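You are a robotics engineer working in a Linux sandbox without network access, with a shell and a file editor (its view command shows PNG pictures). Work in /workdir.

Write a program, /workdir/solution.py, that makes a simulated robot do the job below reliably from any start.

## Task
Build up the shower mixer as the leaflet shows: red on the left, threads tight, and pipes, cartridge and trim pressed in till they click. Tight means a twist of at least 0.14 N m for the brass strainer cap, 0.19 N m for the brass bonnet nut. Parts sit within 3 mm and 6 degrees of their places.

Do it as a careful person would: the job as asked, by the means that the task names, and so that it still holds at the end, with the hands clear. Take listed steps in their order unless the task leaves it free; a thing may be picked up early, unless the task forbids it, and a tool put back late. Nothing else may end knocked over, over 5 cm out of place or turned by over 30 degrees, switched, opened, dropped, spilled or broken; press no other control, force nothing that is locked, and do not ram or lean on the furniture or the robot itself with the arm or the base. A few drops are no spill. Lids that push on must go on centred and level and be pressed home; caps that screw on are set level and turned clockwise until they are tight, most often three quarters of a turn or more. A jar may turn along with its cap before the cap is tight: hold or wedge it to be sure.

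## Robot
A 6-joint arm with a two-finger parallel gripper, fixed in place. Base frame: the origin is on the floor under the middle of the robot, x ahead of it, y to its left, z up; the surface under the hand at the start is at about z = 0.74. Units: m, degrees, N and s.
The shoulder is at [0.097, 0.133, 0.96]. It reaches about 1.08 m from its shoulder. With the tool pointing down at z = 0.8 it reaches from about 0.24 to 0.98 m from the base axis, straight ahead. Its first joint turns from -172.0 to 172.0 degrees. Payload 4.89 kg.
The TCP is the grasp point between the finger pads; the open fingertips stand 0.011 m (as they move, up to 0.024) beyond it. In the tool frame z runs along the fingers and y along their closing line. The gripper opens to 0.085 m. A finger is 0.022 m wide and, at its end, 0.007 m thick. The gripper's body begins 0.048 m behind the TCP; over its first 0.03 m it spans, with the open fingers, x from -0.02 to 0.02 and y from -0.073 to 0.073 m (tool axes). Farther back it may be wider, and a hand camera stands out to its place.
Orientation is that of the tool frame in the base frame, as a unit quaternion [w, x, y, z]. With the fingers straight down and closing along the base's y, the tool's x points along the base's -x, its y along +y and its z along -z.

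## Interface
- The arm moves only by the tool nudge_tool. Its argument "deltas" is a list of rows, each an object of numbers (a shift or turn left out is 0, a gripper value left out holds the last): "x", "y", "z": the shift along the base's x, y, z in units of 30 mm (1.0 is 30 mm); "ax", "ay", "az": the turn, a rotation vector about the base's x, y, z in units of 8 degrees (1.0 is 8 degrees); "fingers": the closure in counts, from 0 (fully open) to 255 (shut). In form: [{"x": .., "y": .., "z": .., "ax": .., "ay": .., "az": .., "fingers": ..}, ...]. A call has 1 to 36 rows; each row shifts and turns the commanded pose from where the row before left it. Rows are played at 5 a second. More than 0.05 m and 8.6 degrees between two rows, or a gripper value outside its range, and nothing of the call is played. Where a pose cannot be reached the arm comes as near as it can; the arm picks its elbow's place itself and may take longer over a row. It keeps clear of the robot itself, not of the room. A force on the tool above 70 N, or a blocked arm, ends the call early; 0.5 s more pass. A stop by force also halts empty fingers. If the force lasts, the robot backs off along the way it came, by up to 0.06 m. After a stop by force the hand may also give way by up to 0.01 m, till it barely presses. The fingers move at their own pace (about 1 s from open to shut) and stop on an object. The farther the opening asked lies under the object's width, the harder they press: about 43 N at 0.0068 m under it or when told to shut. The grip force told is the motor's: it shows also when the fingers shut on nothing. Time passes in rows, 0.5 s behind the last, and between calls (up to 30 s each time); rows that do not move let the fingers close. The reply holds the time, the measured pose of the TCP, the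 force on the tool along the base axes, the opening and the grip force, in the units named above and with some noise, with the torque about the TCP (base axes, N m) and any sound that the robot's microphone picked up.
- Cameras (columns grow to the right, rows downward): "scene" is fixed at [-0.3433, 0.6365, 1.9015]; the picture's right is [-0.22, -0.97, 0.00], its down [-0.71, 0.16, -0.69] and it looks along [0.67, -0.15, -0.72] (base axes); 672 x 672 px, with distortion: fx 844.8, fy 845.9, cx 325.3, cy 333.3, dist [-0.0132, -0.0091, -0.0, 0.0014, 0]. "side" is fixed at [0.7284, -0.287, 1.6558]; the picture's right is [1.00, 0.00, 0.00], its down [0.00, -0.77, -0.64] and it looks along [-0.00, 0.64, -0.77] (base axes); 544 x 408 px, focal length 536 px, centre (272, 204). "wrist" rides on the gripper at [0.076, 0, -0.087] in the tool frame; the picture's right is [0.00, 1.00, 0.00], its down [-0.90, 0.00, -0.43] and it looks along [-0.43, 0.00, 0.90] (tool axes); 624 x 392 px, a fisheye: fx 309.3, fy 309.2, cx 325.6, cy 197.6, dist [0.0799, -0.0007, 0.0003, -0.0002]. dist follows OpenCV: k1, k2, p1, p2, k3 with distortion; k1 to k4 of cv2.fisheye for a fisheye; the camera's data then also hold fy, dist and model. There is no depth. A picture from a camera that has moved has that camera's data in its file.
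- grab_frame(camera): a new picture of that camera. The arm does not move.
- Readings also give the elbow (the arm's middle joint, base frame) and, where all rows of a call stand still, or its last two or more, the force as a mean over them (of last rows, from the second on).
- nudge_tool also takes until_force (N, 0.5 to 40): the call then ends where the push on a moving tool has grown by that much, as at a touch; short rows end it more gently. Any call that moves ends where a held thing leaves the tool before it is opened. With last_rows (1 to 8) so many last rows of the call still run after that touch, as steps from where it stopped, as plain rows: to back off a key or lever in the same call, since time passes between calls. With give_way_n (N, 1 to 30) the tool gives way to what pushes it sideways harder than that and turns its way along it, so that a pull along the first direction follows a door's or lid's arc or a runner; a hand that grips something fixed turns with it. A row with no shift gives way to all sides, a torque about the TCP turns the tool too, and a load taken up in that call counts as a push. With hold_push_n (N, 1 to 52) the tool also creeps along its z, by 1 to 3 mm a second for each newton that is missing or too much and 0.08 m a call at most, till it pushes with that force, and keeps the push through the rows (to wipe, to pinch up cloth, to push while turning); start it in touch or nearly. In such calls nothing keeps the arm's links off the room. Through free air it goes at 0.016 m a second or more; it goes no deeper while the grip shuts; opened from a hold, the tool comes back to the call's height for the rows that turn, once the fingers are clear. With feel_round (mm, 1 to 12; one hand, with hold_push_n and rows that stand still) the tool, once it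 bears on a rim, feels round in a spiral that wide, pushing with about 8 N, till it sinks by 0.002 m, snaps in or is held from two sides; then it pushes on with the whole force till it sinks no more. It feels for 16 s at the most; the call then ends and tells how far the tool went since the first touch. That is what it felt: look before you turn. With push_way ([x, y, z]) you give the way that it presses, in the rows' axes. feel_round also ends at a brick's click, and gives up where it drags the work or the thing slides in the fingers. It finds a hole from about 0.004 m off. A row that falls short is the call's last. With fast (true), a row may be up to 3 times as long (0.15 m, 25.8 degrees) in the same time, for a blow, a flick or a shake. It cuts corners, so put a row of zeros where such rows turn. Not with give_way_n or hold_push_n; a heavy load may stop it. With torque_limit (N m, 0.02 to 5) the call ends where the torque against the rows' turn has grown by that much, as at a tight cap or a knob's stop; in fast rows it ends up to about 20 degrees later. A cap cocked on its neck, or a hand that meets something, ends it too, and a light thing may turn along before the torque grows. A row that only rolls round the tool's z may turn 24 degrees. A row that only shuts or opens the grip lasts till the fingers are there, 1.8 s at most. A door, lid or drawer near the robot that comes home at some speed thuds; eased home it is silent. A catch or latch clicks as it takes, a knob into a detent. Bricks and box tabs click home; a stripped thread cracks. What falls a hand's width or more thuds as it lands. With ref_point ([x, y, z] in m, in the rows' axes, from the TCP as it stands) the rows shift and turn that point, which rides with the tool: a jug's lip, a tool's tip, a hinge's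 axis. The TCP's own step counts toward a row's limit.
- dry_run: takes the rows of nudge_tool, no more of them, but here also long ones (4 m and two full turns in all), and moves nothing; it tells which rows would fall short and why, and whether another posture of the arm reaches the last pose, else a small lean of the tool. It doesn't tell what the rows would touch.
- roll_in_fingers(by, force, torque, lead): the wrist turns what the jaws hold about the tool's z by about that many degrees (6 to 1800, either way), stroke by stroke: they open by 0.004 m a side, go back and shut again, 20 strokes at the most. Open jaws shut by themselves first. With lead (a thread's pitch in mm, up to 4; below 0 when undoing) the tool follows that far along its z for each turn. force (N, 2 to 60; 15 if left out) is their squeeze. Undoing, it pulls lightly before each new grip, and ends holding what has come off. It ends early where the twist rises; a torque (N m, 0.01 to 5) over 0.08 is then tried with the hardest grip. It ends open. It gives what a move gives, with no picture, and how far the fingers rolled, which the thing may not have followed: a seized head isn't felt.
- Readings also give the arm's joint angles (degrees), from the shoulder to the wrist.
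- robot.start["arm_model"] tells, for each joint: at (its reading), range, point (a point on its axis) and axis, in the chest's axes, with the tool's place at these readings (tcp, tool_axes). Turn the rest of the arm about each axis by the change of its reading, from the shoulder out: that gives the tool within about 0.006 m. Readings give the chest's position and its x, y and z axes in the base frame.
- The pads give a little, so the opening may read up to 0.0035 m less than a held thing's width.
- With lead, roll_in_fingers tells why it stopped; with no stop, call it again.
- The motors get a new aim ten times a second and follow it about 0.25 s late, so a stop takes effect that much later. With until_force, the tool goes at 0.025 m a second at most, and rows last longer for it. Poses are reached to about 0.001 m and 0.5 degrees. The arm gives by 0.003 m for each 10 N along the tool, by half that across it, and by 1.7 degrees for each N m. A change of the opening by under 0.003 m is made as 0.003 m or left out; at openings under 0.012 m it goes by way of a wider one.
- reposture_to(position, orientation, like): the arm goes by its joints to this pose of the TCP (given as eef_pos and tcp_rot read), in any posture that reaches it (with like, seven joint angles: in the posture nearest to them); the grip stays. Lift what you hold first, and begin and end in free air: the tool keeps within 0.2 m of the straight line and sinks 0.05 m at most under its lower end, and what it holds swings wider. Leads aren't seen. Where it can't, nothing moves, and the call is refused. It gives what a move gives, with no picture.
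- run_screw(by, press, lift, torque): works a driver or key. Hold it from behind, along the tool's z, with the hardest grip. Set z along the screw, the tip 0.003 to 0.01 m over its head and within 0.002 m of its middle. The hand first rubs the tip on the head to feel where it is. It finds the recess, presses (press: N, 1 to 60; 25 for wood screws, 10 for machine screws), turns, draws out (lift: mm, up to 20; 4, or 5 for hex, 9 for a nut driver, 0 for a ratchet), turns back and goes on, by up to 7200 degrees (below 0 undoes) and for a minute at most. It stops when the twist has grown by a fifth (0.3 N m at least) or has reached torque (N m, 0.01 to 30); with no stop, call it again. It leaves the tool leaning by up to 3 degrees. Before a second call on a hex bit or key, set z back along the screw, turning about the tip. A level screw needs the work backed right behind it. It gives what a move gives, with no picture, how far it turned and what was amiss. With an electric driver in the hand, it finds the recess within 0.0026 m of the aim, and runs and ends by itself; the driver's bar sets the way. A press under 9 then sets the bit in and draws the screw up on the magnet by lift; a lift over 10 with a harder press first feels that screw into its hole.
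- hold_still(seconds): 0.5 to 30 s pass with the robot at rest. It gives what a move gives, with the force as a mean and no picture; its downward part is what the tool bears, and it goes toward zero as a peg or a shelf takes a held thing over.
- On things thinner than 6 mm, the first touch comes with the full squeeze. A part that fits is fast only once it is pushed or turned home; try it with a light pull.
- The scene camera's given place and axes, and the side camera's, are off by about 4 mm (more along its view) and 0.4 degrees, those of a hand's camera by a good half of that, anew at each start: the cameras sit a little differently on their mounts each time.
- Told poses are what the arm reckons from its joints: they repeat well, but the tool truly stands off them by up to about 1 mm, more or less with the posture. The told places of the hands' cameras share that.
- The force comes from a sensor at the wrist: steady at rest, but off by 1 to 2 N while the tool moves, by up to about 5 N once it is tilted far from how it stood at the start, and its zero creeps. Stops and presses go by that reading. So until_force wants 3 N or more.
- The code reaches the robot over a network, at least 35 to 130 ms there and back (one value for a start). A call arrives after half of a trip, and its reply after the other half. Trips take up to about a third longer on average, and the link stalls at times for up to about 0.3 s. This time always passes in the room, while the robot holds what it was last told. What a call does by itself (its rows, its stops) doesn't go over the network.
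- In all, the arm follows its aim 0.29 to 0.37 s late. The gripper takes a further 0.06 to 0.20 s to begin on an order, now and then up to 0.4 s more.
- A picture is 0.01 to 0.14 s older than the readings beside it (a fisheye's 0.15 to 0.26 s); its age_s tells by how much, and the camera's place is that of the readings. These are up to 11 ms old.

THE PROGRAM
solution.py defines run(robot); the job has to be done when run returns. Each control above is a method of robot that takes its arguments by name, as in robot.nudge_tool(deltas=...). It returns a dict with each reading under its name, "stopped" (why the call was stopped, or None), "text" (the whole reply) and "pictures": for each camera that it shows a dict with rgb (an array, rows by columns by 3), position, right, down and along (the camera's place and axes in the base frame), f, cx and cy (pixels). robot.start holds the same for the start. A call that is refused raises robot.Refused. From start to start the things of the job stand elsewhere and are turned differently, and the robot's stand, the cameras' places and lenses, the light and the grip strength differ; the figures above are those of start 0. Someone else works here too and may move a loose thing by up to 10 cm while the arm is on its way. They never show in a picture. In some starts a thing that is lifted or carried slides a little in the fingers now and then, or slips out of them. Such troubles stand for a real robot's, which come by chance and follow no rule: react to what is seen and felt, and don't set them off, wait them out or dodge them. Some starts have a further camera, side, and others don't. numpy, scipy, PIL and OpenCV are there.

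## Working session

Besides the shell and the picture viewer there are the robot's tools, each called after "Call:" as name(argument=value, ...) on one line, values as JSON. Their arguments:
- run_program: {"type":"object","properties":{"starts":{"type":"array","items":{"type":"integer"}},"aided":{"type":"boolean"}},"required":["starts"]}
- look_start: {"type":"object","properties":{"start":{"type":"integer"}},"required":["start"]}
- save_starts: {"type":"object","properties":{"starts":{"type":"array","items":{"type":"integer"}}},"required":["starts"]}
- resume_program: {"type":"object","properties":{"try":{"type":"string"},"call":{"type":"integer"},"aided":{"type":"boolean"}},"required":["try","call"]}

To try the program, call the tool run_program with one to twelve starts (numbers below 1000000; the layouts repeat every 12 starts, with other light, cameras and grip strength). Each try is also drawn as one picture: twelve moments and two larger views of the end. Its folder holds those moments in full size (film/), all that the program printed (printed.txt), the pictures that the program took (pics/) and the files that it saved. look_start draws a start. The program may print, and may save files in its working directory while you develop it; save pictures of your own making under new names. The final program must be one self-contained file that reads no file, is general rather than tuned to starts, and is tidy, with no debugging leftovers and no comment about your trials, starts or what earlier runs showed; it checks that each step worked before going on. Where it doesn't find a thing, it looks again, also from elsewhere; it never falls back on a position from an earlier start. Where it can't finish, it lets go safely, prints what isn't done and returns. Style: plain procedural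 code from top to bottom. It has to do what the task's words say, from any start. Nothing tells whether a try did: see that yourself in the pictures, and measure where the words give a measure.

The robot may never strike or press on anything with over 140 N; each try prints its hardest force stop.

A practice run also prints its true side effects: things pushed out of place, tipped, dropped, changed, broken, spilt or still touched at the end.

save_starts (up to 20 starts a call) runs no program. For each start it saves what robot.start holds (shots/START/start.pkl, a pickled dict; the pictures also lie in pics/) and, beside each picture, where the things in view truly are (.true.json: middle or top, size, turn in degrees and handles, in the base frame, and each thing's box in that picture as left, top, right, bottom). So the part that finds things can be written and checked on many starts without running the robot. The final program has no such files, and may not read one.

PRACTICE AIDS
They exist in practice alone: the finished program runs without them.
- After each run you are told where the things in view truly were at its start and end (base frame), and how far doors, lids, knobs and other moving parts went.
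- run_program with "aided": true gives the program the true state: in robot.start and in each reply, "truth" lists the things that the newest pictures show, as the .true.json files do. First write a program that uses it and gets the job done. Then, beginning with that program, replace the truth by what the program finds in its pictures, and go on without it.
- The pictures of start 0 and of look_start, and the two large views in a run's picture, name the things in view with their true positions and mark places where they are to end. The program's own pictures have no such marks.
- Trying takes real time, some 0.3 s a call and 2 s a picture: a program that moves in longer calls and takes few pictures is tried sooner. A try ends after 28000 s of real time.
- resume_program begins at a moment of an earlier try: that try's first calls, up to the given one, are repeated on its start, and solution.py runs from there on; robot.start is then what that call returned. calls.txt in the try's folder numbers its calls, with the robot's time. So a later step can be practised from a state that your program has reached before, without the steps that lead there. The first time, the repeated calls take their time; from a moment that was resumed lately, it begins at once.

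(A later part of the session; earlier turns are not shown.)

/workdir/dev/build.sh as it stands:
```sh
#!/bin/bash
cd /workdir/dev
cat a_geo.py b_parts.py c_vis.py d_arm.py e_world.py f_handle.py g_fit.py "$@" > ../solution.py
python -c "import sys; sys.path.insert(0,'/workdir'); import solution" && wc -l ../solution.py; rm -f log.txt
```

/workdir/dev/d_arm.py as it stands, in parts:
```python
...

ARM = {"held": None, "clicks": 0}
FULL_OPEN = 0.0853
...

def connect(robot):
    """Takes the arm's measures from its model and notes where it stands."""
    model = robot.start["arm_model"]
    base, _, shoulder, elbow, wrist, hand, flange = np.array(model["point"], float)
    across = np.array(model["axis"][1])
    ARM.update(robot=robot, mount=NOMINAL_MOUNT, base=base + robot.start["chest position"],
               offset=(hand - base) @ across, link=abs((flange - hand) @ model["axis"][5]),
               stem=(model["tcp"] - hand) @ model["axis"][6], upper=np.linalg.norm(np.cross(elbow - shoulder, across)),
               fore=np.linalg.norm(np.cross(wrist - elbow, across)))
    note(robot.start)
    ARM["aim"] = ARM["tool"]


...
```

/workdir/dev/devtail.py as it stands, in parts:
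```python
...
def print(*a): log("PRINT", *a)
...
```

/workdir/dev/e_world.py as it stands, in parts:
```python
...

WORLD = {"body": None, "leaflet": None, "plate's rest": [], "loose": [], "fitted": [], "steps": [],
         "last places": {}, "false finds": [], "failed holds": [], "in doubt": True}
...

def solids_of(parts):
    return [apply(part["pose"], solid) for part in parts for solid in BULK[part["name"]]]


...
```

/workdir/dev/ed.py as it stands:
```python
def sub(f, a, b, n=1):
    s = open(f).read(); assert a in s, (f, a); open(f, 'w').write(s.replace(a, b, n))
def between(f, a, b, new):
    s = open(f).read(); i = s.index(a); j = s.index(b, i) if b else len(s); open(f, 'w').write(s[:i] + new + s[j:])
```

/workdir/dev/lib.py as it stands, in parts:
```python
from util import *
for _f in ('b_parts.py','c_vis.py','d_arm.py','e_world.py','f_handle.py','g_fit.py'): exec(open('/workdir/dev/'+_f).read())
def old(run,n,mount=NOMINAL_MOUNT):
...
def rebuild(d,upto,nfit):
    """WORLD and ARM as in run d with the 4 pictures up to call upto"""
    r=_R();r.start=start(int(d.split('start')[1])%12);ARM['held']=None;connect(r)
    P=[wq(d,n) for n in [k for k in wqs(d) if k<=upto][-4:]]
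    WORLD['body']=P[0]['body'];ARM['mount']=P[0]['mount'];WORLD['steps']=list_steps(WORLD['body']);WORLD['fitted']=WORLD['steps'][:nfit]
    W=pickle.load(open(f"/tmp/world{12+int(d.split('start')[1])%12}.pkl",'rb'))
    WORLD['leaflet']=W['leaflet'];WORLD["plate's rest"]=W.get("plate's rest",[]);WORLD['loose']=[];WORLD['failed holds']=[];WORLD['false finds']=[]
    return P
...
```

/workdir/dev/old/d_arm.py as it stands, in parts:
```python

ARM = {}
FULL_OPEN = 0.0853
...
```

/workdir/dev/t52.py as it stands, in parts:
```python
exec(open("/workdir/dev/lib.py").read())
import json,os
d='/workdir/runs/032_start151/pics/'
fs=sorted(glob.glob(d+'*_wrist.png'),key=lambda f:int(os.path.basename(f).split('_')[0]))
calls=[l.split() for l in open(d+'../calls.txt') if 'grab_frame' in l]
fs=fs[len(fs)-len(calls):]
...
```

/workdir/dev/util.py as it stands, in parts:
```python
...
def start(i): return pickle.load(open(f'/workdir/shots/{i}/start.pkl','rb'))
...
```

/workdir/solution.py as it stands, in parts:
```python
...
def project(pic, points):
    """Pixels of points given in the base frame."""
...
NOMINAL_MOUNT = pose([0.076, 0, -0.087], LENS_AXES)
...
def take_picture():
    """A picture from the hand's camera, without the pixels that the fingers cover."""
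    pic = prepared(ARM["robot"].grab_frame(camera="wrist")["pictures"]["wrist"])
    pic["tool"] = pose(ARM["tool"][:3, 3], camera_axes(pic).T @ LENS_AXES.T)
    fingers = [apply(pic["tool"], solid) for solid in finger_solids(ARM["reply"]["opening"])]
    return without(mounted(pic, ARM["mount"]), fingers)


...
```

View /workdir/pics/a.png

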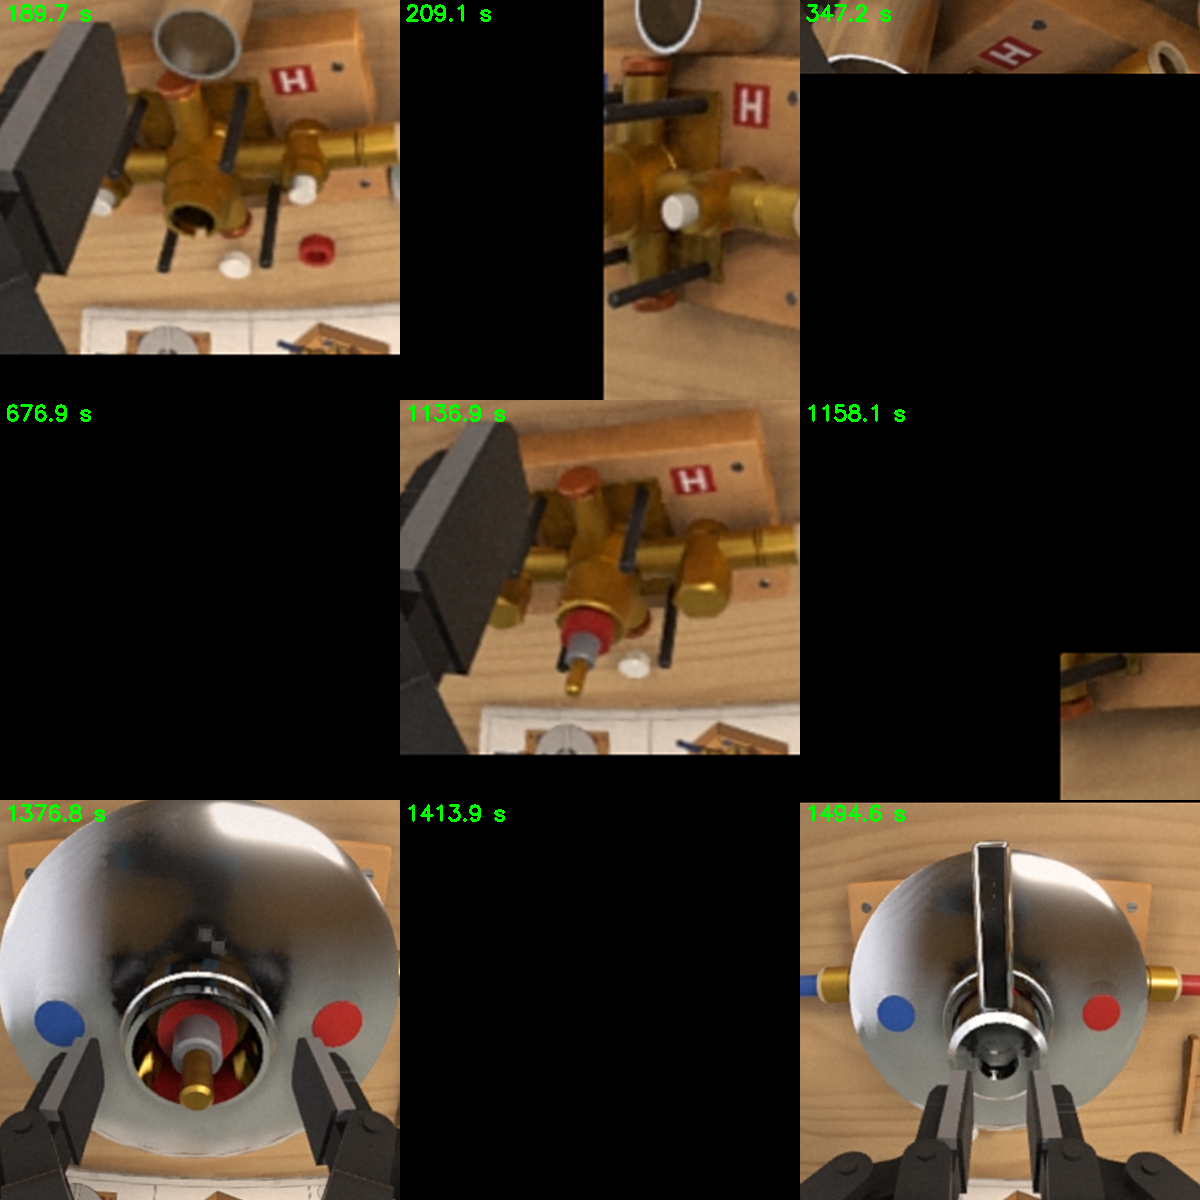

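```bash
cd /workdir/dev; cat > e.py <<'E'
from ed import *
sub('d_arm.py','ARM = {"held": None, "clicks": 0}','ARM = {}')
sub('d_arm.py','''    ARM.update(robot=robot, mount=NOMINAL_MOUNT, base=base + robot.start["chest position"],
''','''    ARM.clear()
    ARM.update(robot=robot, held=None, clicks=0, mount=NOMINAL_MOUNT, base=base + robot.start["chest position"],
''')
between('e_world.py','WORLD = {"body"','def solids_of','''WORLD = {}
CELL, MAP_CORNER, MAP_SHAPE = 0.001, np.array([-0.5, -1.2]), (2400, 1900)


def clear_world():
    WORLD.update({"body": None, "leaflet": None, "plate's rest": [], "loose": [], "fitted": [], "steps": [],
                  "last places": {}, "false finds": [], "failed holds": [], "in doubt": True})


''')
sub('g_fit.py','''    connect(robot)
''','''    connect(robot)
    clear_world()
''')
sub('lib.py',"ARM['held']=None;connect(r)","connect(r);clear_world()")
s=open('a_geo.py').read()
open('a_geo.py','w').write('''"""Builds up the shower mixer in the leaflet's order, finding each part by sight and checking each step by touch."""

'''+s)
E
python e.py; ./build.sh; cd ..; awk 'length>120{print "long", FNR}' solution.py
python - <<'E'
import ast,re,collections
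s=open('/workdir/solution.py').read();t=ast.parse(s)
loads=collections.Counter(n.id for n in ast.walk(t) if isinstance(n,ast.Name) and isinstance(n.ctx,ast.Load))
top=[n.name for n in t.body if isinstance(n,(ast.FunctionDef,ast.ClassDef))]+[m.id for n in t.body if isinstance(n,ast.Assign) for x in n.targets for m in ast.walk(x) if isinstance(m,ast.Name)]
print('unused top',[n for n in top if not loads[n]],'dups',[n for n,c in collections.Counter(top).items() if c>1])
for f in ast.walk(t):
    if isinstance(f,ast.FunctionDef):
        L={n.id for n in ast.walk(f) if isinstance(n,ast.Name) and isinstance(n.ctx,ast.Load)}
        S={n.id for n in ast.walk(f) if isinstance(n,ast.Name) and isinstance(n.ctx,ast.Store)}|{a.arg for a in f.args.args}
        if S-L-{'_'}: print(f.name,S-L-{'_'})
print(re.findall(r'truth|open\(|pickle|DEV|sleep',s))
E
grep -n "#" solution.py | cut -c1-150; mkdir -p dev/old/v31; cp dev/[a-g]_*.py solution.py dev/old/v31/
```

```text
1643 ../solution.py
unused top ['run'] dups []
[]
112:# Shapes: convex solids, each a set of points, measured in millimetres from the middle of the part's foot.
113:# The body's x points to its cold side and its y to the back.
140:# The room that each part takes up.
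156:# What the cameras see of each thing as it usually rests: solids with their tints.
179:# Edges within a part's outline that tell its two ends apart.
184:# Points on what tells which way a part is turned: the cartridge's blue stripe, the plate's dots, the lever's arm.
190:# The tilts at which each part can rest, the usual one first, and the score that a clear sight of it gets on the map.
254:# Seeing. A picture is a camera's reply, with its tints and a mask of the pixels that are clear to use.
499:# The arm. ARM holds its measures, its last reply, the tool's pose as read and as commanded, and the part in the hand.
634:                # The hand may have given way; a still row brings it back to where it touched.
697:# The table. WORLD holds the poses of the body and the leaflet, and the loose and the fitted parts with theirs.
698:# A loose part is "sure" once it is known which way up it rests.
1012:# Taking parts and putting them down. A hold is the tool's pose in the part's frame; a grip is its inverse.
1014:# The width of each part where it is taken, and how high on a standing part the fingertips come.
1019:# Where along its axis a part is taken when it lies, the best place first, and when it stands on its head.
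1304:# The assembly, in the leaflet's order. Lengths in millimetres: x and z of the part's foot at its place; how far
1305:# short of its place it is brought, and where it stops sliding freely; the opening and the height at which the
1306:# fingertips feel it afterwards.
1309:    # name        x      z    yaw   start  free  opening  top   finish
```

Call:
run_program(starts=[159,160,161,162,163,164,165,166,167,168,169,170], aided=false)

```text
start 159: the program ran to its end; ended at 1437 s after 688 calls; force stops 0; side effects: none; picture: runs/037_start159/film.png
truly, at the start (base frame, m): inlet strainer middle [0.26, 0.744, 0.76], turned -57.0 degrees; inlet strainer middle [0.616, 0.606, 0.76], turned 131.0 degrees; red limit ring middle [0.712, 0.228, 0.746], turned -165.0 degrees; chrome sleeve middle [0.774, 0.474, 0.77], turned 119.0 degrees; red supply pipe middle [0.347, 0.708, 0.748], turned -101.0 degrees; brass strainer cap middle [0.387, 0.448, 0.753], turned 135.0 degrees; blue supply pipe middle [0.615, 0.443, 0.748], turned -171.0 degrees; brass strainer cap middle [0.67, 0.501, 0.753], turned -180.0 degrees; valve cartridge middle [0.153, 0.682, 0.753], turned 117.0 degrees; brass bonnet nut middle [0.552, 0.289, 0.749], turned 169.0 degrees; chrome trim plate middle [0.306, 0.986, 0.759], turned -65.0 degrees; shower lever middle [0.519, 0.147, 0.755], turned -1.0 degrees; white lever button middle [0.541, 0.631, 0.748], turned 21.0 degrees
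truly, at the end (base frame, m): inlet strainer middle [0.514, 0.491, 0.812], turned -86.0 degrees; inlet strainer middle [0.42, 0.584, 0.812], turned 140.0 degrees; red limit ring middle [0.467, 0.537, 0.856], turned -132.0 degrees; chrome sleeve middle [0.467, 0.537, 0.845], turned 136.0 degrees; red supply pipe middle [0.361, 0.643, 0.796], turned 154.0 degrees; brass strainer cap middle [0.42, 0.584, 0.825], turned -49.0 degrees; blue supply pipe middle [0.572, 0.432, 0.796], turned 48.0 degrees; brass strainer cap middle [0.513, 0.491, 0.825], turned -14.0 degrees; valve cartridge middle [0.468, 0.539, 0.845], turned -44.0 degrees; brass bonnet nut middle [0.467, 0.537, 0.841], turned -5.0 degrees; chrome trim plate middle [0.467, 0.537, 0.858], turned -45.0 degrees; shower lever middle [0.444, 0.515, 0.893], turned -45.0 degrees; white lever button middle [0.467, 0.538, 0.91], turned 180.0 degrees; leaflet middle [0.69, 0.786, 0.873], turned -44.0 degrees
Fitting the button: the button slipped out of the fingers.

start 160: the program ran to its end; ended at 1140 s after 589 calls; force stops 0; side effects: none; picture: runs/037_start160/film.png
truly, at the start (base frame, m): inlet strainer middle [0.364, 0.478, 0.76], turned 13.0 degrees; inlet strainer middle [0.676, 0.616, 0.76], turned 165.0 degrees; red limit ring middle [0.74, 0.324, 0.746], turned 8.0 degrees; chrome sleeve middle [0.501, 0.422, 0.77], turned 54.0 degrees; red supply pipe middle [0.406, 0.787, 0.748], turned -132.0 degrees; brass strainer cap middle [0.434, 0.673, 0.753], turned -47.0 degrees; blue supply pipe middle [0.712, 0.517, 0.748], turned -131.0 degrees; brass strainer cap middle [0.855, 0.274, 0.753], turned -71.0 degrees; valve cartridge middle [0.159, 0.701, 0.753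], turned -146.0 degrees; brass bonnet nut middle [0.628, 0.35, 0.749], turned -72.0 degrees; chrome trim plate middle [0.398, 0.965, 0.757], turned -92.0 degrees; shower lever middle [0.821, 0.41, 0.755], turned -9.0 degrees; white lever button middle [0.599, 0.683, 0.748], turned -59.0 degrees
truly, at the end (base frame, m): inlet strainer middle [0.491, 0.584, 0.812], turned 12.0 degrees; inlet strainer middle [0.585, 0.491, 0.812], turned 162.0 degrees; red limit ring middle [0.537, 0.538, 0.856], turned 29.0 degrees; chrome sleeve middle [0.537, 0.538, 0.845], turned 60.0 degrees; red supply pipe middle [0.432, 0.643, 0.796], turned 140.0 degrees; brass strainer cap middle [0.491, 0.584, 0.825], turned 79.0 degrees; blue supply pipe middle [0.643, 0.432, 0.796], turned -138.0 degrees; brass strainer cap middle [0.584, 0.491, 0.825], turned 105.0 degrees; valve cartridge middle [0.539, 0.539, 0.845], turned -46.0 degrees; brass bonnet nut middle [0.537, 0.537, 0.841], turned 109.0 degrees; chrome trim plate middle [0.537, 0.537, 0.858], turned -45.0 degrees; shower lever middle [0.515, 0.515, 0.893], turned -45.0 degrees; white lever button middle [0.538, 0.538, 0.91], turned -64.0 degrees; leaflet middle [0.781, 0.782, 0.873], turned -45.0 degrees

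start 161: the program ran to its end; ended at 1166 s after 583 calls; force stops 0; side effects: none; picture: runs/037_start161/film.png
truly, at the start (base frame, m): inlet strainer middle [0.316, 0.504, 0.76], turned -96.0 degrees; inlet strainer middle [0.5, 0.354, 0.76], turned -18.0 degrees; red limit ring middle [0.593, 0.352, 0.746], turned -144.0 degrees; chrome sleeve middle [0.908, 0.258, 0.77], turned 15.0 degrees; red supply pipe middle [0.298, 0.725, 0.748], turned -138.0 degrees; brass strainer cap middle [0.194, 0.684, 0.753], turned 10.0 degrees; blue supply pipe middle [0.708, 0.361, 0.748], turned -166.0 degrees; brass strainer cap middle [0.659, 0.443, 0.753], turned 4.0 degrees; valve cartridge middle [0.271, 0.542, 0.753], turned 144.0 degrees; brass bonnet nut middle [0.734, 0.475, 0.749], turned -136.0 degrees; chrome trim plate middle [0.264, 0.885, 0.757], turned 176.0 degrees; shower lever middle [0.779, 0.262, 0.755], turned -51.0 degrees; white lever button middle [0.491, 0.22, 0.748], turned 32.0 degrees; leaflet middle [0.744, 0.686, 0.873], turned -44.0 degrees
truly, at the end (base frame, m): inlet strainer middle [0.456, 0.549, 0.812], turned -102.0 degrees; inlet strainer middle [0.549, 0.456, 0.812], turned -11.0 degrees; red limit ring middle [0.502, 0.502, 0.856], turned -129.0 degrees; chrome sleeve middle [0.502, 0.503, 0.845], turned 44.0 degrees; red supply pipe middle [0.397, 0.608, 0.796], turned 46.0 degrees; brass strainer cap middle [0.549, 0.455, 0.825], turned 132.0 degrees; blue supply pipe middle [0.608, 0.397, 0.796], turned -141.0 degrees; brass strainer cap middle [0.455, 0.549, 0.825], turned -145.0 degrees; valve cartridge middle [0.504, 0.504, 0.845], turned -45.0 degrees; brass bonnet nut middle [0.502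, 0.502, 0.841], turned 32.0 degrees; chrome trim plate middle [0.502, 0.502, 0.858], turned -45.0 degrees; shower lever middle [0.48, 0.48, 0.893], turned -45.0 degrees; white lever button middle [0.503, 0.502, 0.91], turned 58.0 degrees; leaflet middle [0.744, 0.686, 0.873], turned -44.0 degrees

start 162: the program ran to its end; ended at 1579 s after 749 calls; force stops 0; side effects: none; picture: runs/037_start162/film.png
truly, at the start (base frame, m): inlet strainer middle [0.316, 0.566, 0.76], turned 151.0 degrees; inlet strainer middle [0.591, 0.215, 0.76], turned 114.0 degrees; red limit ring middle [0.758, 0.541, 0.746], turned -63.0 degrees; chrome sleeve middle [0.801, 0.471, 0.77], turned -128.0 degrees; red supply pipe middle [0.482, 0.635, 0.748], turned -142.0 degrees; brass strainer cap middle [0.688, 0.608, 0.753], turned 50.0 degrees; blue supply pipe middle [0.773, 0.299, 0.748], turned -128.0 degrees; brass strainer cap middle [0.743, 0.061, 0.753], turned -122.0 degrees; valve cartridge middle [0.261, 0.659, 0.753], turned 94.0 degrees; brass bonnet nut middle [0.643, 0.169, 0.749], turned 67.0 degrees; chrome trim plate middle [0.45, 0.916, 0.759], turned 80.0 degrees; shower lever middle [0.951, 0.363, 0.755], turned 17.0 degrees; white lever button middle [0.64, 0.658, 0.748], turned -167.0 degrees
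truly, at the end (base frame, m): inlet strainer middle [0.562, 0.514, 0.812], turned 133.0 degrees; inlet strainer middle [0.655, 0.421, 0.812], turned 131.0 degrees; red limit ring middle [0.608, 0.467, 0.856], turned -63.0 degrees; chrome sleeve middle [0.608, 0.467, 0.845], turned -139.0 degrees; red supply pipe middle [0.503, 0.572, 0.796], turned 68.0 degrees; brass strainer cap middle [0.561, 0.513, 0.825], turned -135.0 degrees; blue supply pipe middle [0.714, 0.361, 0.796], turned -137.0 degrees; brass strainer cap middle [0.655, 0.42, 0.825], turned 75.0 degrees; valve cartridge middle [0.609, 0.468, 0.845], turned -44.0 degrees; brass bonnet nut middle [0.608, 0.467, 0.841], turned -112.0 degrees; chrome trim plate middle [0.608, 0.467, 0.858], turned -45.0 degrees; shower lever middle [0.586, 0.444, 0.893], turned -45.0 degrees; white lever button middle [0.608, 0.467, 0.91], turned -177.0 degrees; leaflet middle [0.848, 0.706, 0.873], turned -45.0 degrees
Fitting the nut: the fingers did not get hold of the nut.
Fitting the ring: the ring slipped out of the fingers.
Fitting the sleeve: the sleeve slipped out of the fingers.
Fitting the plate: the plate does not go in.

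start 163: the program ran to its end; ended at 1359 s after 676 calls; force stops 0; side effects: none; picture: runs/037_start163/film.png
truly, at the start (base frame, m): inlet strainer middle [0.073, 0.633, 0.76], turned 39.0 degrees; inlet strainer middle [0.305, 0.833, 0.76], turned 51.0 degrees; red limit ring middle [0.113, 0.923, 0.746], turned -144.0 degrees; chrome sleeve middle [0.127, 0.664, 0.77], turned 179.0 degrees; red supply pipe middle [-0.037, 0.755, 0.748], turned 96.0 degrees; brass strainer cap middle [0.105, 0.522, 0.753], turned 170.0 degrees; blue supply pipe middle [0.391, 0.8, 0.748], turned -95.0 degrees; brass strainer cap middle [0.238, 0.639, 0.753], turned 123.0 degrees; valve cartridge middle [-0.179, 0.605, 0.753], turned -62.0 degrees; brass bonnet nut middle [0.674, 0.706, 0.749], turned 26.0 degrees; chrome trim plate middle [-0.045, 0.845, 0.763], turned -151.0 degrees; shower lever middle [0.428, 0.904, 0.755], turned -173.0 degrees; white lever button middle [0.185, 0.93, 0.748], turned 87.0 degrees
truly, at the end (base frame, m): inlet strainer middle [0.084, 0.76, 0.812], turned 40.0 degrees; inlet strainer middle [0.216, 0.761, 0.812], turned 54.0 degrees; red limit ring middle [0.151, 0.76, 0.856], turned -123.0 degrees; chrome sleeve middle [0.15, 0.76, 0.845], turned 179.0 degrees; red supply pipe middle [0.001, 0.76, 0.796], turned -91.0 degrees; brass strainer cap middle [0.216, 0.76, 0.825], turned -41.0 degrees; blue supply pipe middle [0.299, 0.76, 0.796], turned 93.0 degrees; brass strainer cap middle [0.084, 0.76, 0.825], turned -75.0 degrees; valve cartridge middle [0.151, 0.762, 0.845], turned 0.0 degrees; brass bonnet nut middle [0.15, 0.76, 0.841], turned 23.0 degrees; chrome trim plate middle [0.15, 0.76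, 0.858], turned 0.0 degrees; shower lever middle [0.152, 0.729, 0.893], turned 1.0 degrees; white lever button middle [0.152, 0.761, 0.91], turned 82.0 degrees; trim plate rest middle [-0.086, 0.88, 0.746], turned 9.0 degrees; leaflet middle [0.158, 1.107, 0.873], turned -3.0 degrees
Fitting the nut: the nut does not go in.

start 164: the program ran to its end; ended at 1331 s after 647 calls; force stops 0; side effects: none; picture: runs/037_start164/film.png
truly, at the start (base frame, m): inlet strainer middle [0.503, 0.635, 0.76], turned -19.0 degrees; inlet strainer middle [0.387, 0.577, 0.76], turned 112.0 degrees; red limit ring middle [0.575, 0.6, 0.746], turned 31.0 degrees; chrome sleeve middle [0.721, 0.476, 0.77], turned 144.0 degrees; red supply pipe middle [0.403, 0.645, 0.748], turned -130.0 degrees; brass strainer cap middle [0.256, 0.83, 0.753], turned -89.0 degrees; blue supply pipe middle [0.659, 0.293, 0.748], turned -173.0 degrees; brass strainer cap middle [0.875, 0.471, 0.753], turned 75.0 degrees; valve cartridge middle [0.194, 0.591, 0.753], turned -159.0 degrees; brass bonnet nut middle [0.546, 0.225, 0.749], turned 118.0 degrees; chrome trim plate middle [0.4, 0.899, 0.761], turned 118.0 degrees; shower lever middle [0.886, 0.194, 0.755], turned 54.0 degrees; white lever button middle [0.469, 0.143, 0.748], turned -36.0 degrees
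truly, at the end (base frame, m): inlet strainer middle [0.549, 0.455, 0.812], turned -20.0 degrees; red limit ring middle [0.502, 0.502, 0.856], turned 71.0 degrees; chrome sleeve middle [0.502, 0.502, 0.845], turned 155.0 degrees; red supply pipe middle [0.396, 0.608, 0.796], turned -141.0 degrees; brass strainer cap middle [0.455, 0.549, 0.825], turned 53.0 degrees; blue supply pipe middle [0.607, 0.397, 0.796], turned 45.0 degrees; brass strainer cap middle [0.549, 0.456, 0.825], turned -135.0 degrees; valve cartridge middle [0.503, 0.503, 0.845], turned -44.0 degrees; brass bonnet nut middle [0.502, 0.502, 0.841], turned -59.0 degrees; chrome trim plate middle [0.502, 0.502, 0.858], turned -45.0 degrees; shower lever middle [0.48, 0.478, 0.893], turned -44.0 degrees; white lever button middle [0.503, 0.501, 0.91], turned 1.0 degrees; leaflet middle [0.719, 0.742, 0.873], turned -47.0 degrees
Fitting the blue pipe: the fingers did not get hold of the blue pipe.

start 165: the program ran to its end; ended at 1220 s after 627 calls; force stops 0; side effects: none; picture: runs/037_start165/film.png
truly, at the start (base frame, m): inlet strainer middle [0.615, 0.203, 0.76], turned 104.0 degrees; inlet strainer middle [0.998, 0.221, 0.76], turned 129.0 degrees; red limit ring middle [0.892, -0.011, 0.746], turned 172.0 degrees; chrome sleeve middle [0.674, 0.404, 0.77], turned -18.0 degrees; red supply pipe middle [0.554, 0.535, 0.748], turned -115.0 degrees; brass strainer cap middle [0.473, 0.229, 0.753], turned 128.0 degrees; blue supply pipe middle [0.797, 0.193, 0.748], turned -122.0 degrees; brass strainer cap middle [0.986, 0.088, 0.753], turned -3.0 degrees; valve cartridge middle [0.371, 0.368, 0.753], turned 173.0 degrees; brass bonnet nut middle [0.804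, 0.01, 0.749], turned 55.0 degrees; chrome trim plate middle [0.54, 0.672, 0.762], turned 97.0 degrees; shower lever middle [0.839, 0.276, 0.755], turned -98.0 degrees; white lever button middle [0.704, 0.154, 0.748], turned -140.0 degrees
truly, at the end (base frame, m): inlet strainer middle [0.597, 0.337, 0.812], turned 117.0 degrees; inlet strainer middle [0.691, 0.244, 0.812], turned 128.0 degrees; red limit ring middle [0.643, 0.291, 0.856], turned -163.0 degrees; chrome sleeve middle [0.644, 0.29, 0.845], turned -23.0 degrees; red supply pipe middle [0.538, 0.396, 0.796], turned 45.0 degrees; brass strainer cap middle [0.597, 0.337, 0.825], turned -59.0 degrees; blue supply pipe middle [0.749, 0.185, 0.796], turned 55.0 degrees; brass strainer cap middle [0.69, 0.244, 0.825], turned 168.0 degrees; valve cartridge middle [0.645, 0.292, 0.845], turned -45.0 degrees; brass bonnet nut middle [0.643, 0.29, 0.841], turned -109.0 degrees; chrome trim plate middle [0.643, 0.29, 0.858], turned -45.0 degrees; shower lever middle [0.621, 0.268, 0.893], turned -44.0 degrees; white lever button middle [0.644, 0.29, 0.91], turned -140.0 degrees; leaflet middle [0.938, 0.48, 0.873], turned -46.0 degrees

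start 166: the program ran to its end; ended at 1293 s after 630 calls; force stops 0; side effects: none; picture: runs/037_start166/film.png
truly, at the start (base frame, m): inlet strainer middle [0.487, 0.729, 0.76], turned -93.0 degrees; inlet strainer middle [0.771, 0.418, 0.76], turned 102.0 degrees; red limit ring middle [0.796, 0.138, 0.746], turned -120.0 degrees; chrome sleeve middle [0.558, 0.599, 0.77], turned -51.0 degrees; red supply pipe middle [0.37, 0.666, 0.748], turned -124.0 degrees; brass strainer cap middle [0.232, 0.781, 0.753], turned 62.0 degrees; blue supply pipe middle [0.677, 0.414, 0.748], turned -140.0 degrees; brass strainer cap middle [0.667, 0.198, 0.753], turned -73.0 degrees; valve cartridge middle [0.221, 0.659, 0.753], turned -30.0 degrees; brass bonnet nut middle [0.325, 0.372, 0.749], turned -162.0 degrees; chrome trim plate middle [0.369, 0.918, 0.759], turned 70.0 degrees; shower lever middle [0.849, 0.294, 0.755], turned -127.0 degrees; white lever button middle [0.452, 0.411, 0.748], turned -163.0 degrees
truly, at the end (base frame, m): inlet strainer middle [0.456, 0.549, 0.812], turned -101.0 degrees; inlet strainer middle [0.549, 0.455, 0.812], turned 112.0 degrees; red limit ring middle [0.502, 0.502, 0.856], turned -84.0 degrees; chrome sleeve middle [0.502, 0.503, 0.845], turned 16.0 degrees; red supply pipe middle [0.397, 0.608, 0.796], turned -141.0 degrees; brass strainer cap middle [0.455, 0.549, 0.825], turned -157.0 degrees; blue supply pipe middle [0.608, 0.397, 0.796], turned 70.0 degrees; brass strainer cap middle [0.549, 0.455, 0.825], turned 114.0 degrees; valve cartridge middle [0.503, 0.503, 0.845], turned -48.0 degrees; brass bonnet nut middle [0.502, 0.502, 0.841], turned 4.0 degrees; chrome trim plate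 middle [0.502, 0.502, 0.858], turned -45.0 degrees; shower lever middle [0.48, 0.479, 0.893], turned -44.0 degrees; white lever button middle [0.502, 0.502, 0.91], turned -163.0 degrees; leaflet middle [0.746, 0.665, 0.873], turned -45.0 degrees
Fitting the plate: the plate is no longer where it was.

start 167: the program ran to its end; ended at 1353 s after 669 calls; force stops 0; side effects: none; picture: runs/037_start167/film.png
truly, at the start (base frame, m): inlet strainer middle [0.363, 0.731, 0.76], turned -135.0 degrees; inlet strainer middle [0.786, 0.33, 0.76], turned 36.0 degrees; red limit ring middle [0.692, 0.159, 0.746], turned 154.0 degrees; chrome sleeve middle [0.599, 0.347, 0.77], turned -4.0 degrees; red supply pipe middle [0.432, 0.644, 0.748], turned -121.0 degrees; brass strainer cap middle [0.468, 0.406, 0.753], turned -48.0 degrees; blue supply pipe middle [0.873, 0.406, 0.748], turned -112.0 degrees; brass strainer cap middle [0.955, 0.491, 0.753], turned -50.0 degrees; valve cartridge middle [0.262, 0.812, 0.753], turned -16.0 degrees; brass bonnet nut middle [0.781, 0.194, 0.749], turned 43.0 degrees; chrome trim plate middle [0.41, 0.905, 0.759], turned -140.0 degrees; shower lever middle [0.788, 0.485, 0.755], turned 121.0 degrees; white lever button middle [0.697, 0.509, 0.748], turned 62.0 degrees
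truly, at the end (base frame, m): inlet strainer middle [0.527, 0.549, 0.812], turned -154.0 degrees; inlet strainer middle [0.62, 0.456, 0.812], turned 48.0 degrees; red limit ring middle [0.573, 0.502, 0.856], turned -157.0 degrees; chrome sleeve middle [0.573, 0.502, 0.845], turned 7.0 degrees; red supply pipe middle [0.467, 0.608, 0.796], turned -147.0 degrees; brass strainer cap middle [0.526, 0.549, 0.825], turned 114.0 degrees; blue supply pipe middle [0.678, 0.397, 0.796], turned 51.0 degrees; brass strainer cap middle [0.619, 0.455, 0.825], turned 100.0 degrees; valve cartridge middle [0.574, 0.503, 0.845], turned -45.0 degrees; brass bonnet nut middle [0.573, 0.502, 0.841], turned -124.0 degrees; chrome trim plate middle [0.573, 0.502, 0.858], turned -44.0 degrees; shower lever middle [0.55, 0.48, 0.893], turned -46.0 degrees; white lever button middle [0.573, 0.502, 0.91], turned 75.0 degrees; leaflet middle [0.785, 0.788, 0.873], turned -43.0 degrees
Fitting the cartridge: the cartridge slipped out of the fingers.

start 168: the program ran to its end; ended at 1248 s after 647 calls; force stops 0; side effects: none; picture: runs/037_start168/film.png
truly, at the start (base frame, m): inlet strainer middle [0.628, 0.655, 0.76], turned -142.0 degrees; inlet strainer middle [0.872, 0.459, 0.76], turned 33.0 degrees; red limit ring middle [0.944, 0.335, 0.746], turned -66.0 degrees; chrome sleeve middle [1.013, 0.161, 0.77], turned -12.0 degrees; red supply pipe middle [0.505, 0.61, 0.748], turned -143.0 degrees; brass strainer cap middle [0.472, 0.525, 0.753], turned -36.0 degrees; blue supply pipe middle [0.674, 0.308, 0.748], turned -96.0 degrees; brass strainer cap middle [0.793, 0.22, 0.753], turned -72.0 degrees; valve cartridge middle [0.322, 0.585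, 0.753], turned -24.0 degrees; brass bonnet nut middle [0.836, 0.405, 0.749], turned -102.0 degrees; chrome trim plate middle [0.478, 0.875, 0.758], turned 33.0 degrees; shower lever middle [1.044, 0.244, 0.755], turned 51.0 degrees; white lever button middle [0.917, 0.154, 0.748], turned -174.0 degrees
truly, at the end (base frame, m): inlet strainer middle [0.562, 0.513, 0.812], turned -147.0 degrees; inlet strainer middle [0.655, 0.42, 0.812], turned 48.0 degrees; red limit ring middle [0.608, 0.467, 0.856], turned -43.0 degrees; chrome sleeve middle [0.609, 0.467, 0.845], turned 10.0 degrees; red supply pipe middle [0.502, 0.572, 0.796], turned 59.0 degrees; brass strainer cap middle [0.561, 0.514, 0.825], turned 179.0 degrees; blue supply pipe middle [0.713, 0.361, 0.796], turned -141.0 degrees; brass strainer cap middle [0.655, 0.42, 0.825], turned 95.0 degrees; valve cartridge middle [0.609, 0.468, 0.845], turned -45.0 degrees; brass bonnet nut middle [0.608, 0.467, 0.841], turned 73.0 degrees; chrome trim plate middle [0.608, 0.467, 0.858], turned -45.0 degrees; shower lever middle [0.586, 0.445, 0.893], turned -45.0 degrees; white lever button middle [0.608, 0.467, 0.91], turned -145.0 degrees; leaflet middle [0.837, 0.68, 0.873], turned -47.0 degrees
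Fitting the strainer: the strainer slipped out of the fingers.

start 169: the program ran to its end; ended at 1486 s after 754 calls; force stops 0; side effects: none; picture: runs/037_start169/film.png
truly, at the start (base frame, m): inlet strainer middle [0.511, 0.608, 0.76], turned 45.0 degrees; inlet strainer middle [0.476, 0.376, 0.76], turned 93.0 degrees; red limit ring middle [0.808, 0.48, 0.746], turned 100.0 degrees; chrome sleeve middle [0.828, 0.171, 0.77], turned 147.0 degrees; red supply pipe middle [0.379, 0.691, 0.748], turned -115.0 degrees; brass strainer cap middle [0.636, 0.514, 0.753], turned 119.0 degrees; blue supply pipe middle [0.794, 0.35, 0.748], turned -171.0 degrees; brass strainer cap middle [0.404, 0.462, 0.753], turned 153.0 degrees; valve cartridge middle [0.312, 0.632, 0.753], turned -100.0 degrees; brass bonnet nut middle [0.614, 0.265, 0.749], turned 139.0 degrees; chrome trim plate middle [0.402, 0.778, 0.763], turned 53.0 degrees; shower lever middle [0.872, 0.398, 0.755], turned -116.0 degrees; white lever button middle [0.683, 0.485, 0.748], turned -59.0 degrees
truly, at the end (base frame, m): inlet strainer middle [0.49, 0.514, 0.812], turned 40.0 degrees; inlet strainer middle [0.584, 0.421, 0.812], turned 92.0 degrees; red limit ring middle [0.537, 0.467, 0.856], turned 109.0 degrees; chrome sleeve middle [0.537, 0.467, 0.845], turned 177.0 degrees; red supply pipe middle [0.432, 0.572, 0.796], turned -141.0 degrees; brass strainer cap middle [0.584, 0.42, 0.825], turned -84.0 degrees; blue supply pipe middle [0.643, 0.361, 0.796], turned 50.0 degrees; brass strainer cap middle [0.491, 0.513, 0.825], turned -65.0 degrees; valve cartridge middle [0.539, 0.468, 0.845], turned -43.0 degrees; brass bonnet nut middle [0.537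, 0.467, 0.841], turned -14.0 degrees; chrome trim plate middle [0.537, 0.467, 0.858], turned -45.0 degrees; shower lever middle [0.515, 0.444, 0.893], turned -45.0 degrees; white lever button middle [0.538, 0.467, 0.91], turned -55.0 degrees; leaflet middle [0.766, 0.73, 0.873], turned -47.0 degrees
Fitting the nut: the nut slipped out of the fingers.
Fitting the lever: the lever slipped out of the fingers.

start 170: the program ran to its end; ended at 1332 s after 697 calls; force stops 0; side effects: none; picture: runs/037_start170/film.png
truly, at the start (base frame, m): inlet strainer middle [0.308, 0.689, 0.76], turned 116.0 degrees; inlet strainer middle [0.687, 0.506, 0.76], turned -26.0 degrees; red limit ring middle [0.727, 0.378, 0.746], turned -46.0 degrees; chrome sleeve middle [0.854, 0.163, 0.77], turned 170.0 degrees; red supply pipe middle [0.346, 0.599, 0.748], turned -130.0 degrees; brass strainer cap middle [0.5, 0.642, 0.753], turned 40.0 degrees; blue supply pipe middle [0.606, 0.335, 0.748], turned -151.0 degrees; brass strainer cap middle [0.819, 0.416, 0.753], turned -38.0 degrees; valve cartridge middle [0.202, 0.797, 0.753], turned -28.0 degrees; brass bonnet nut middle [0.414, 0.444, 0.749], turned -67.0 degrees; chrome trim plate middle [0.39, 0.932, 0.758], turned 123.0 degrees; shower lever middle [0.708, 0.264, 0.755], turned -66.0 degrees; white lever button middle [0.876, 0.403, 0.748], turned 32.0 degrees
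truly, at the end (base frame, m): inlet strainer middle [0.62, 0.455, 0.812], turned 84.0 degrees; inlet strainer middle [0.527, 0.549, 0.812], turned -17.0 degrees; red limit ring middle [0.573, 0.502, 0.856], turned -31.0 degrees; chrome sleeve middle [0.573, 0.502, 0.845], turned -158.0 degrees; red supply pipe middle [0.467, 0.608, 0.796], turned 157.0 degrees; brass strainer cap middle [0.526, 0.549, 0.825], turned -163.0 degrees; blue supply pipe middle [0.678, 0.397, 0.796], turned 48.0 degrees; brass strainer cap middle [0.619, 0.455, 0.825], turned 127.0 degrees; valve cartridge middle [0.574, 0.504, 0.845], turned -45.0 degrees; brass bonnet nut middle [0.573, 0.502, 0.841], turned 84.0 degrees; chrome trim plate middle [0.573, 0.502, 0.858], turned -46.0 degrees; shower lever middle [0.551, 0.48, 0.893], turned -45.0 degrees; white lever button middle [0.573, 0.502, 0.91], turned 47.0 degrees; leaflet middle [0.803, 0.737, 0.873], turned -50.0 degrees
Fitting the cap: the fingers did not get hold of the cap.
```

```bash
cd /workdir/dev; cmp ../solution.py ../runs/037_start164/solution.py && echo same file; grep -lE "Not fitted|Stopped|nowhere" ../runs/037_*/printed.txt; cat ../runs/037_*/printed.txt | sed 's/.*: //; s/the [a-z ]* \(slipped\|does not\|is no\)/\1/; s/hold of.*/hold/' | sort | uniq -c; cat > t53.py <<'E'
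exec(open("/workdir/dev/lib.py").read())
import json,os
d='/workdir/runs/037_start164/pics/'
fs=sorted(glob.glob(d+'*_wrist.png'),key=lambda f:int(os.path.basename(f).split('_')[0]))
calls=[l.split() for l in open(d+'../calls.txt') if 'grab_frame' in l]
fs=fs[len(fs)-len(calls):];ims=[]
c=np.array([0.502,0.502,0.82])
for k,f in zip(calls,fs):
    if not 70<float(k[1])<420: continue
    p=json.load(open(f[:-3]+'json'));p={a:np.array(v) if isinstance(v,list) else v for a,v in p.items()}
    u=project(p,c)
    if not(20<u[0]<604 and 0<u[1]<392): continue
    im=cv2.imread(f);cv2.putText(im,k[1]+' s',(5,25),0,.8,(0,255,0),2);ims.append(im)
ims=(ims+[ims[0]*0]*6)[:6]
ends=[cv2.resize(cv2.imread(sorted(glob.glob(f'/workdir/runs/037_start{n}/film/*.png'))[-1]),(312,312)) for n in range(159,171)]
cv2.imwrite('/workdir/pics/a.png',np.vstack([np.hstack(ims[k:k+2]) for k in (0,2,4)]))
cv2.imwrite('/workdir/pics/b.png',np.vstack([np.hstack(ends[k:k+4]) for k in (0,4,8)]))
E
python t53.py
```

```text
same file
      2 does not go in.
      1 is no longer where it was.
      7 slipped out of the fingers.
      3 the fingers did not get hold
```

View /workdir/pics/a.png

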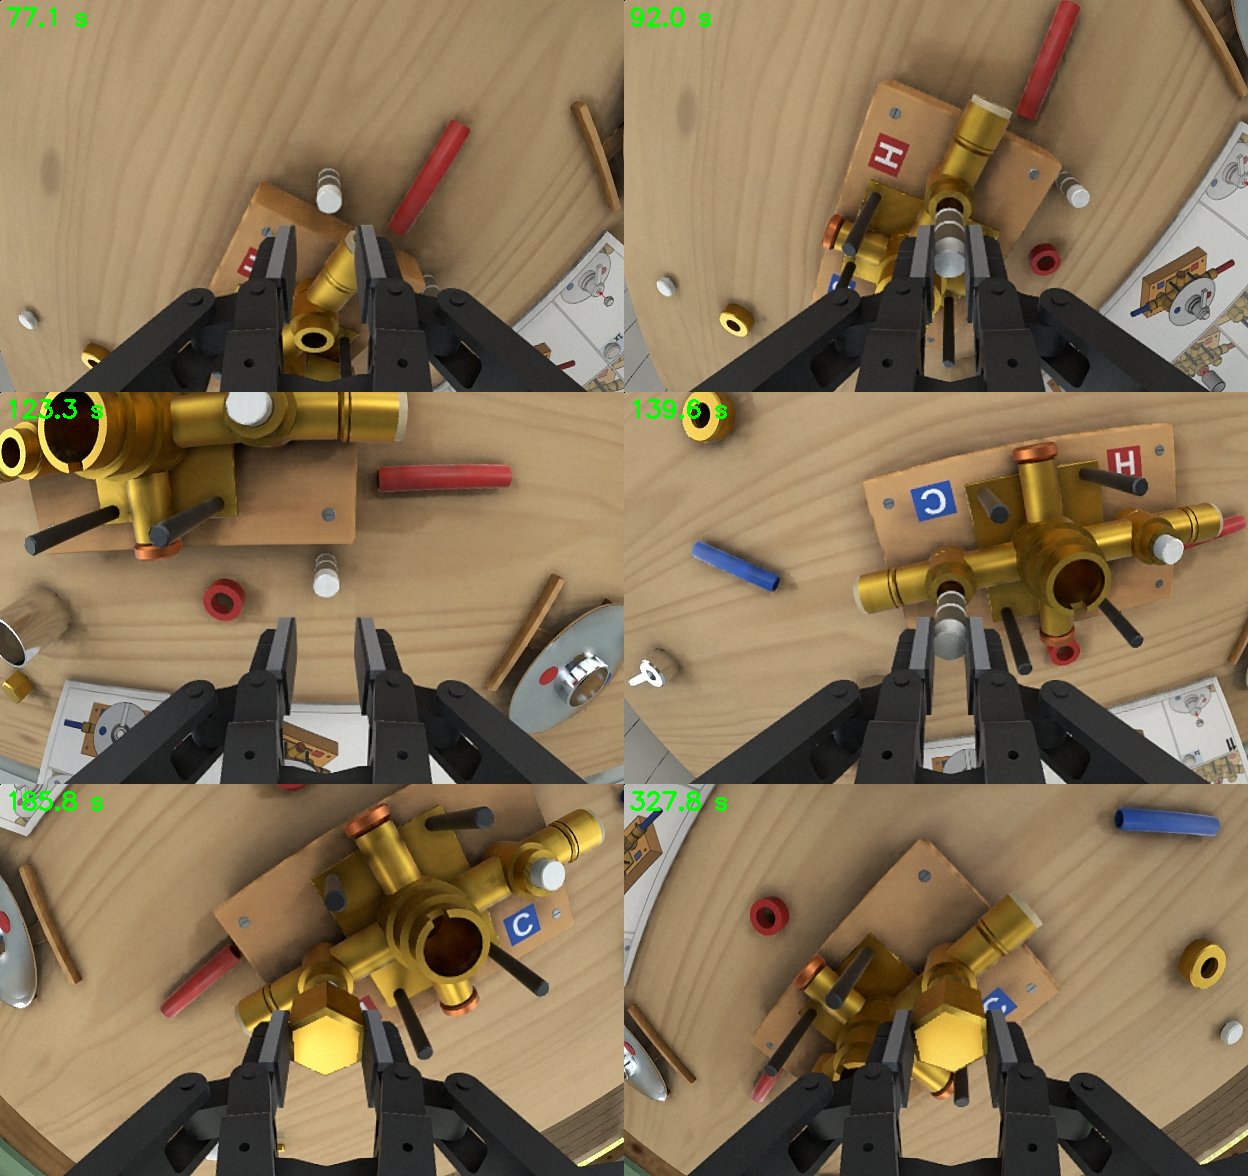

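View /workdir/pics/b.png

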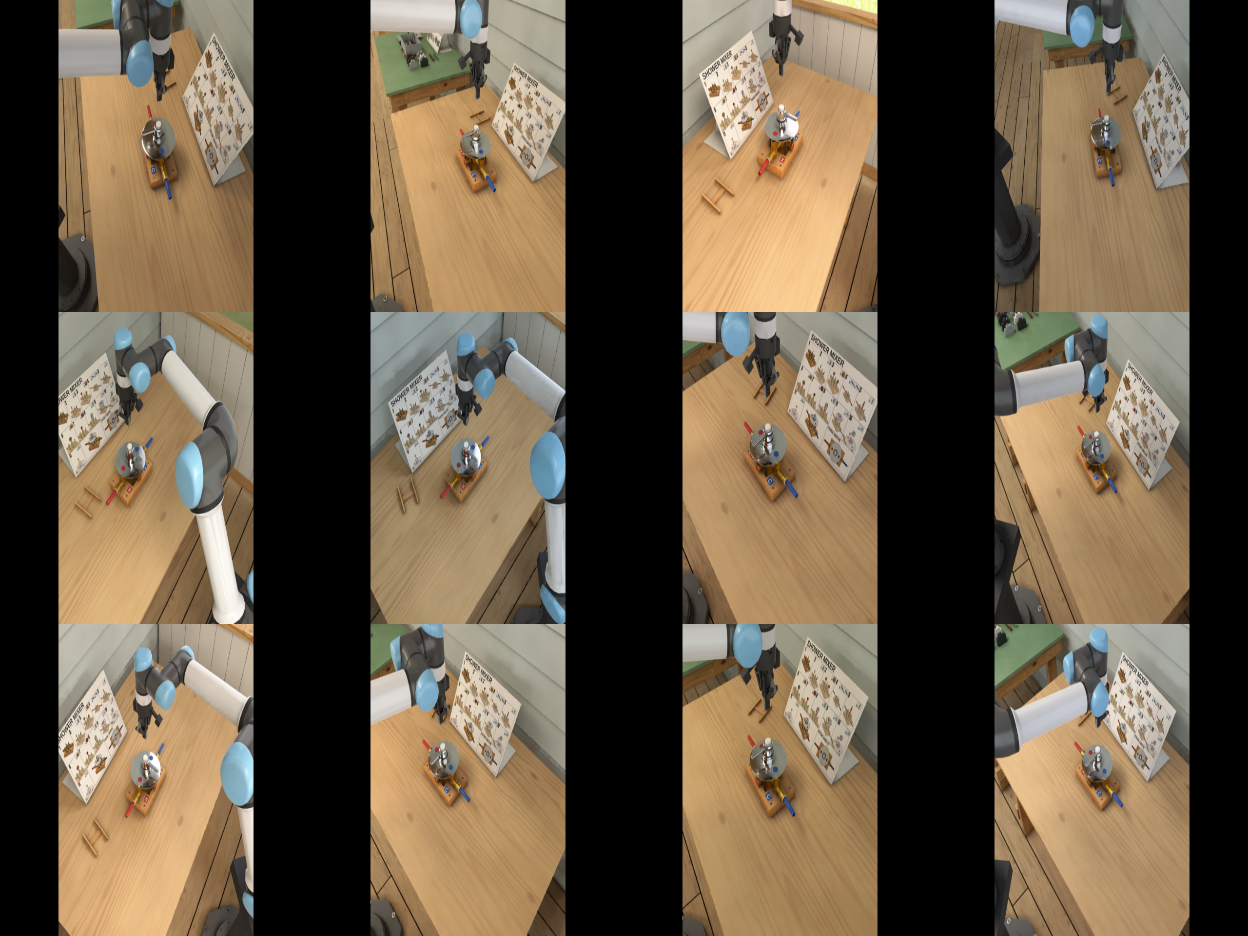

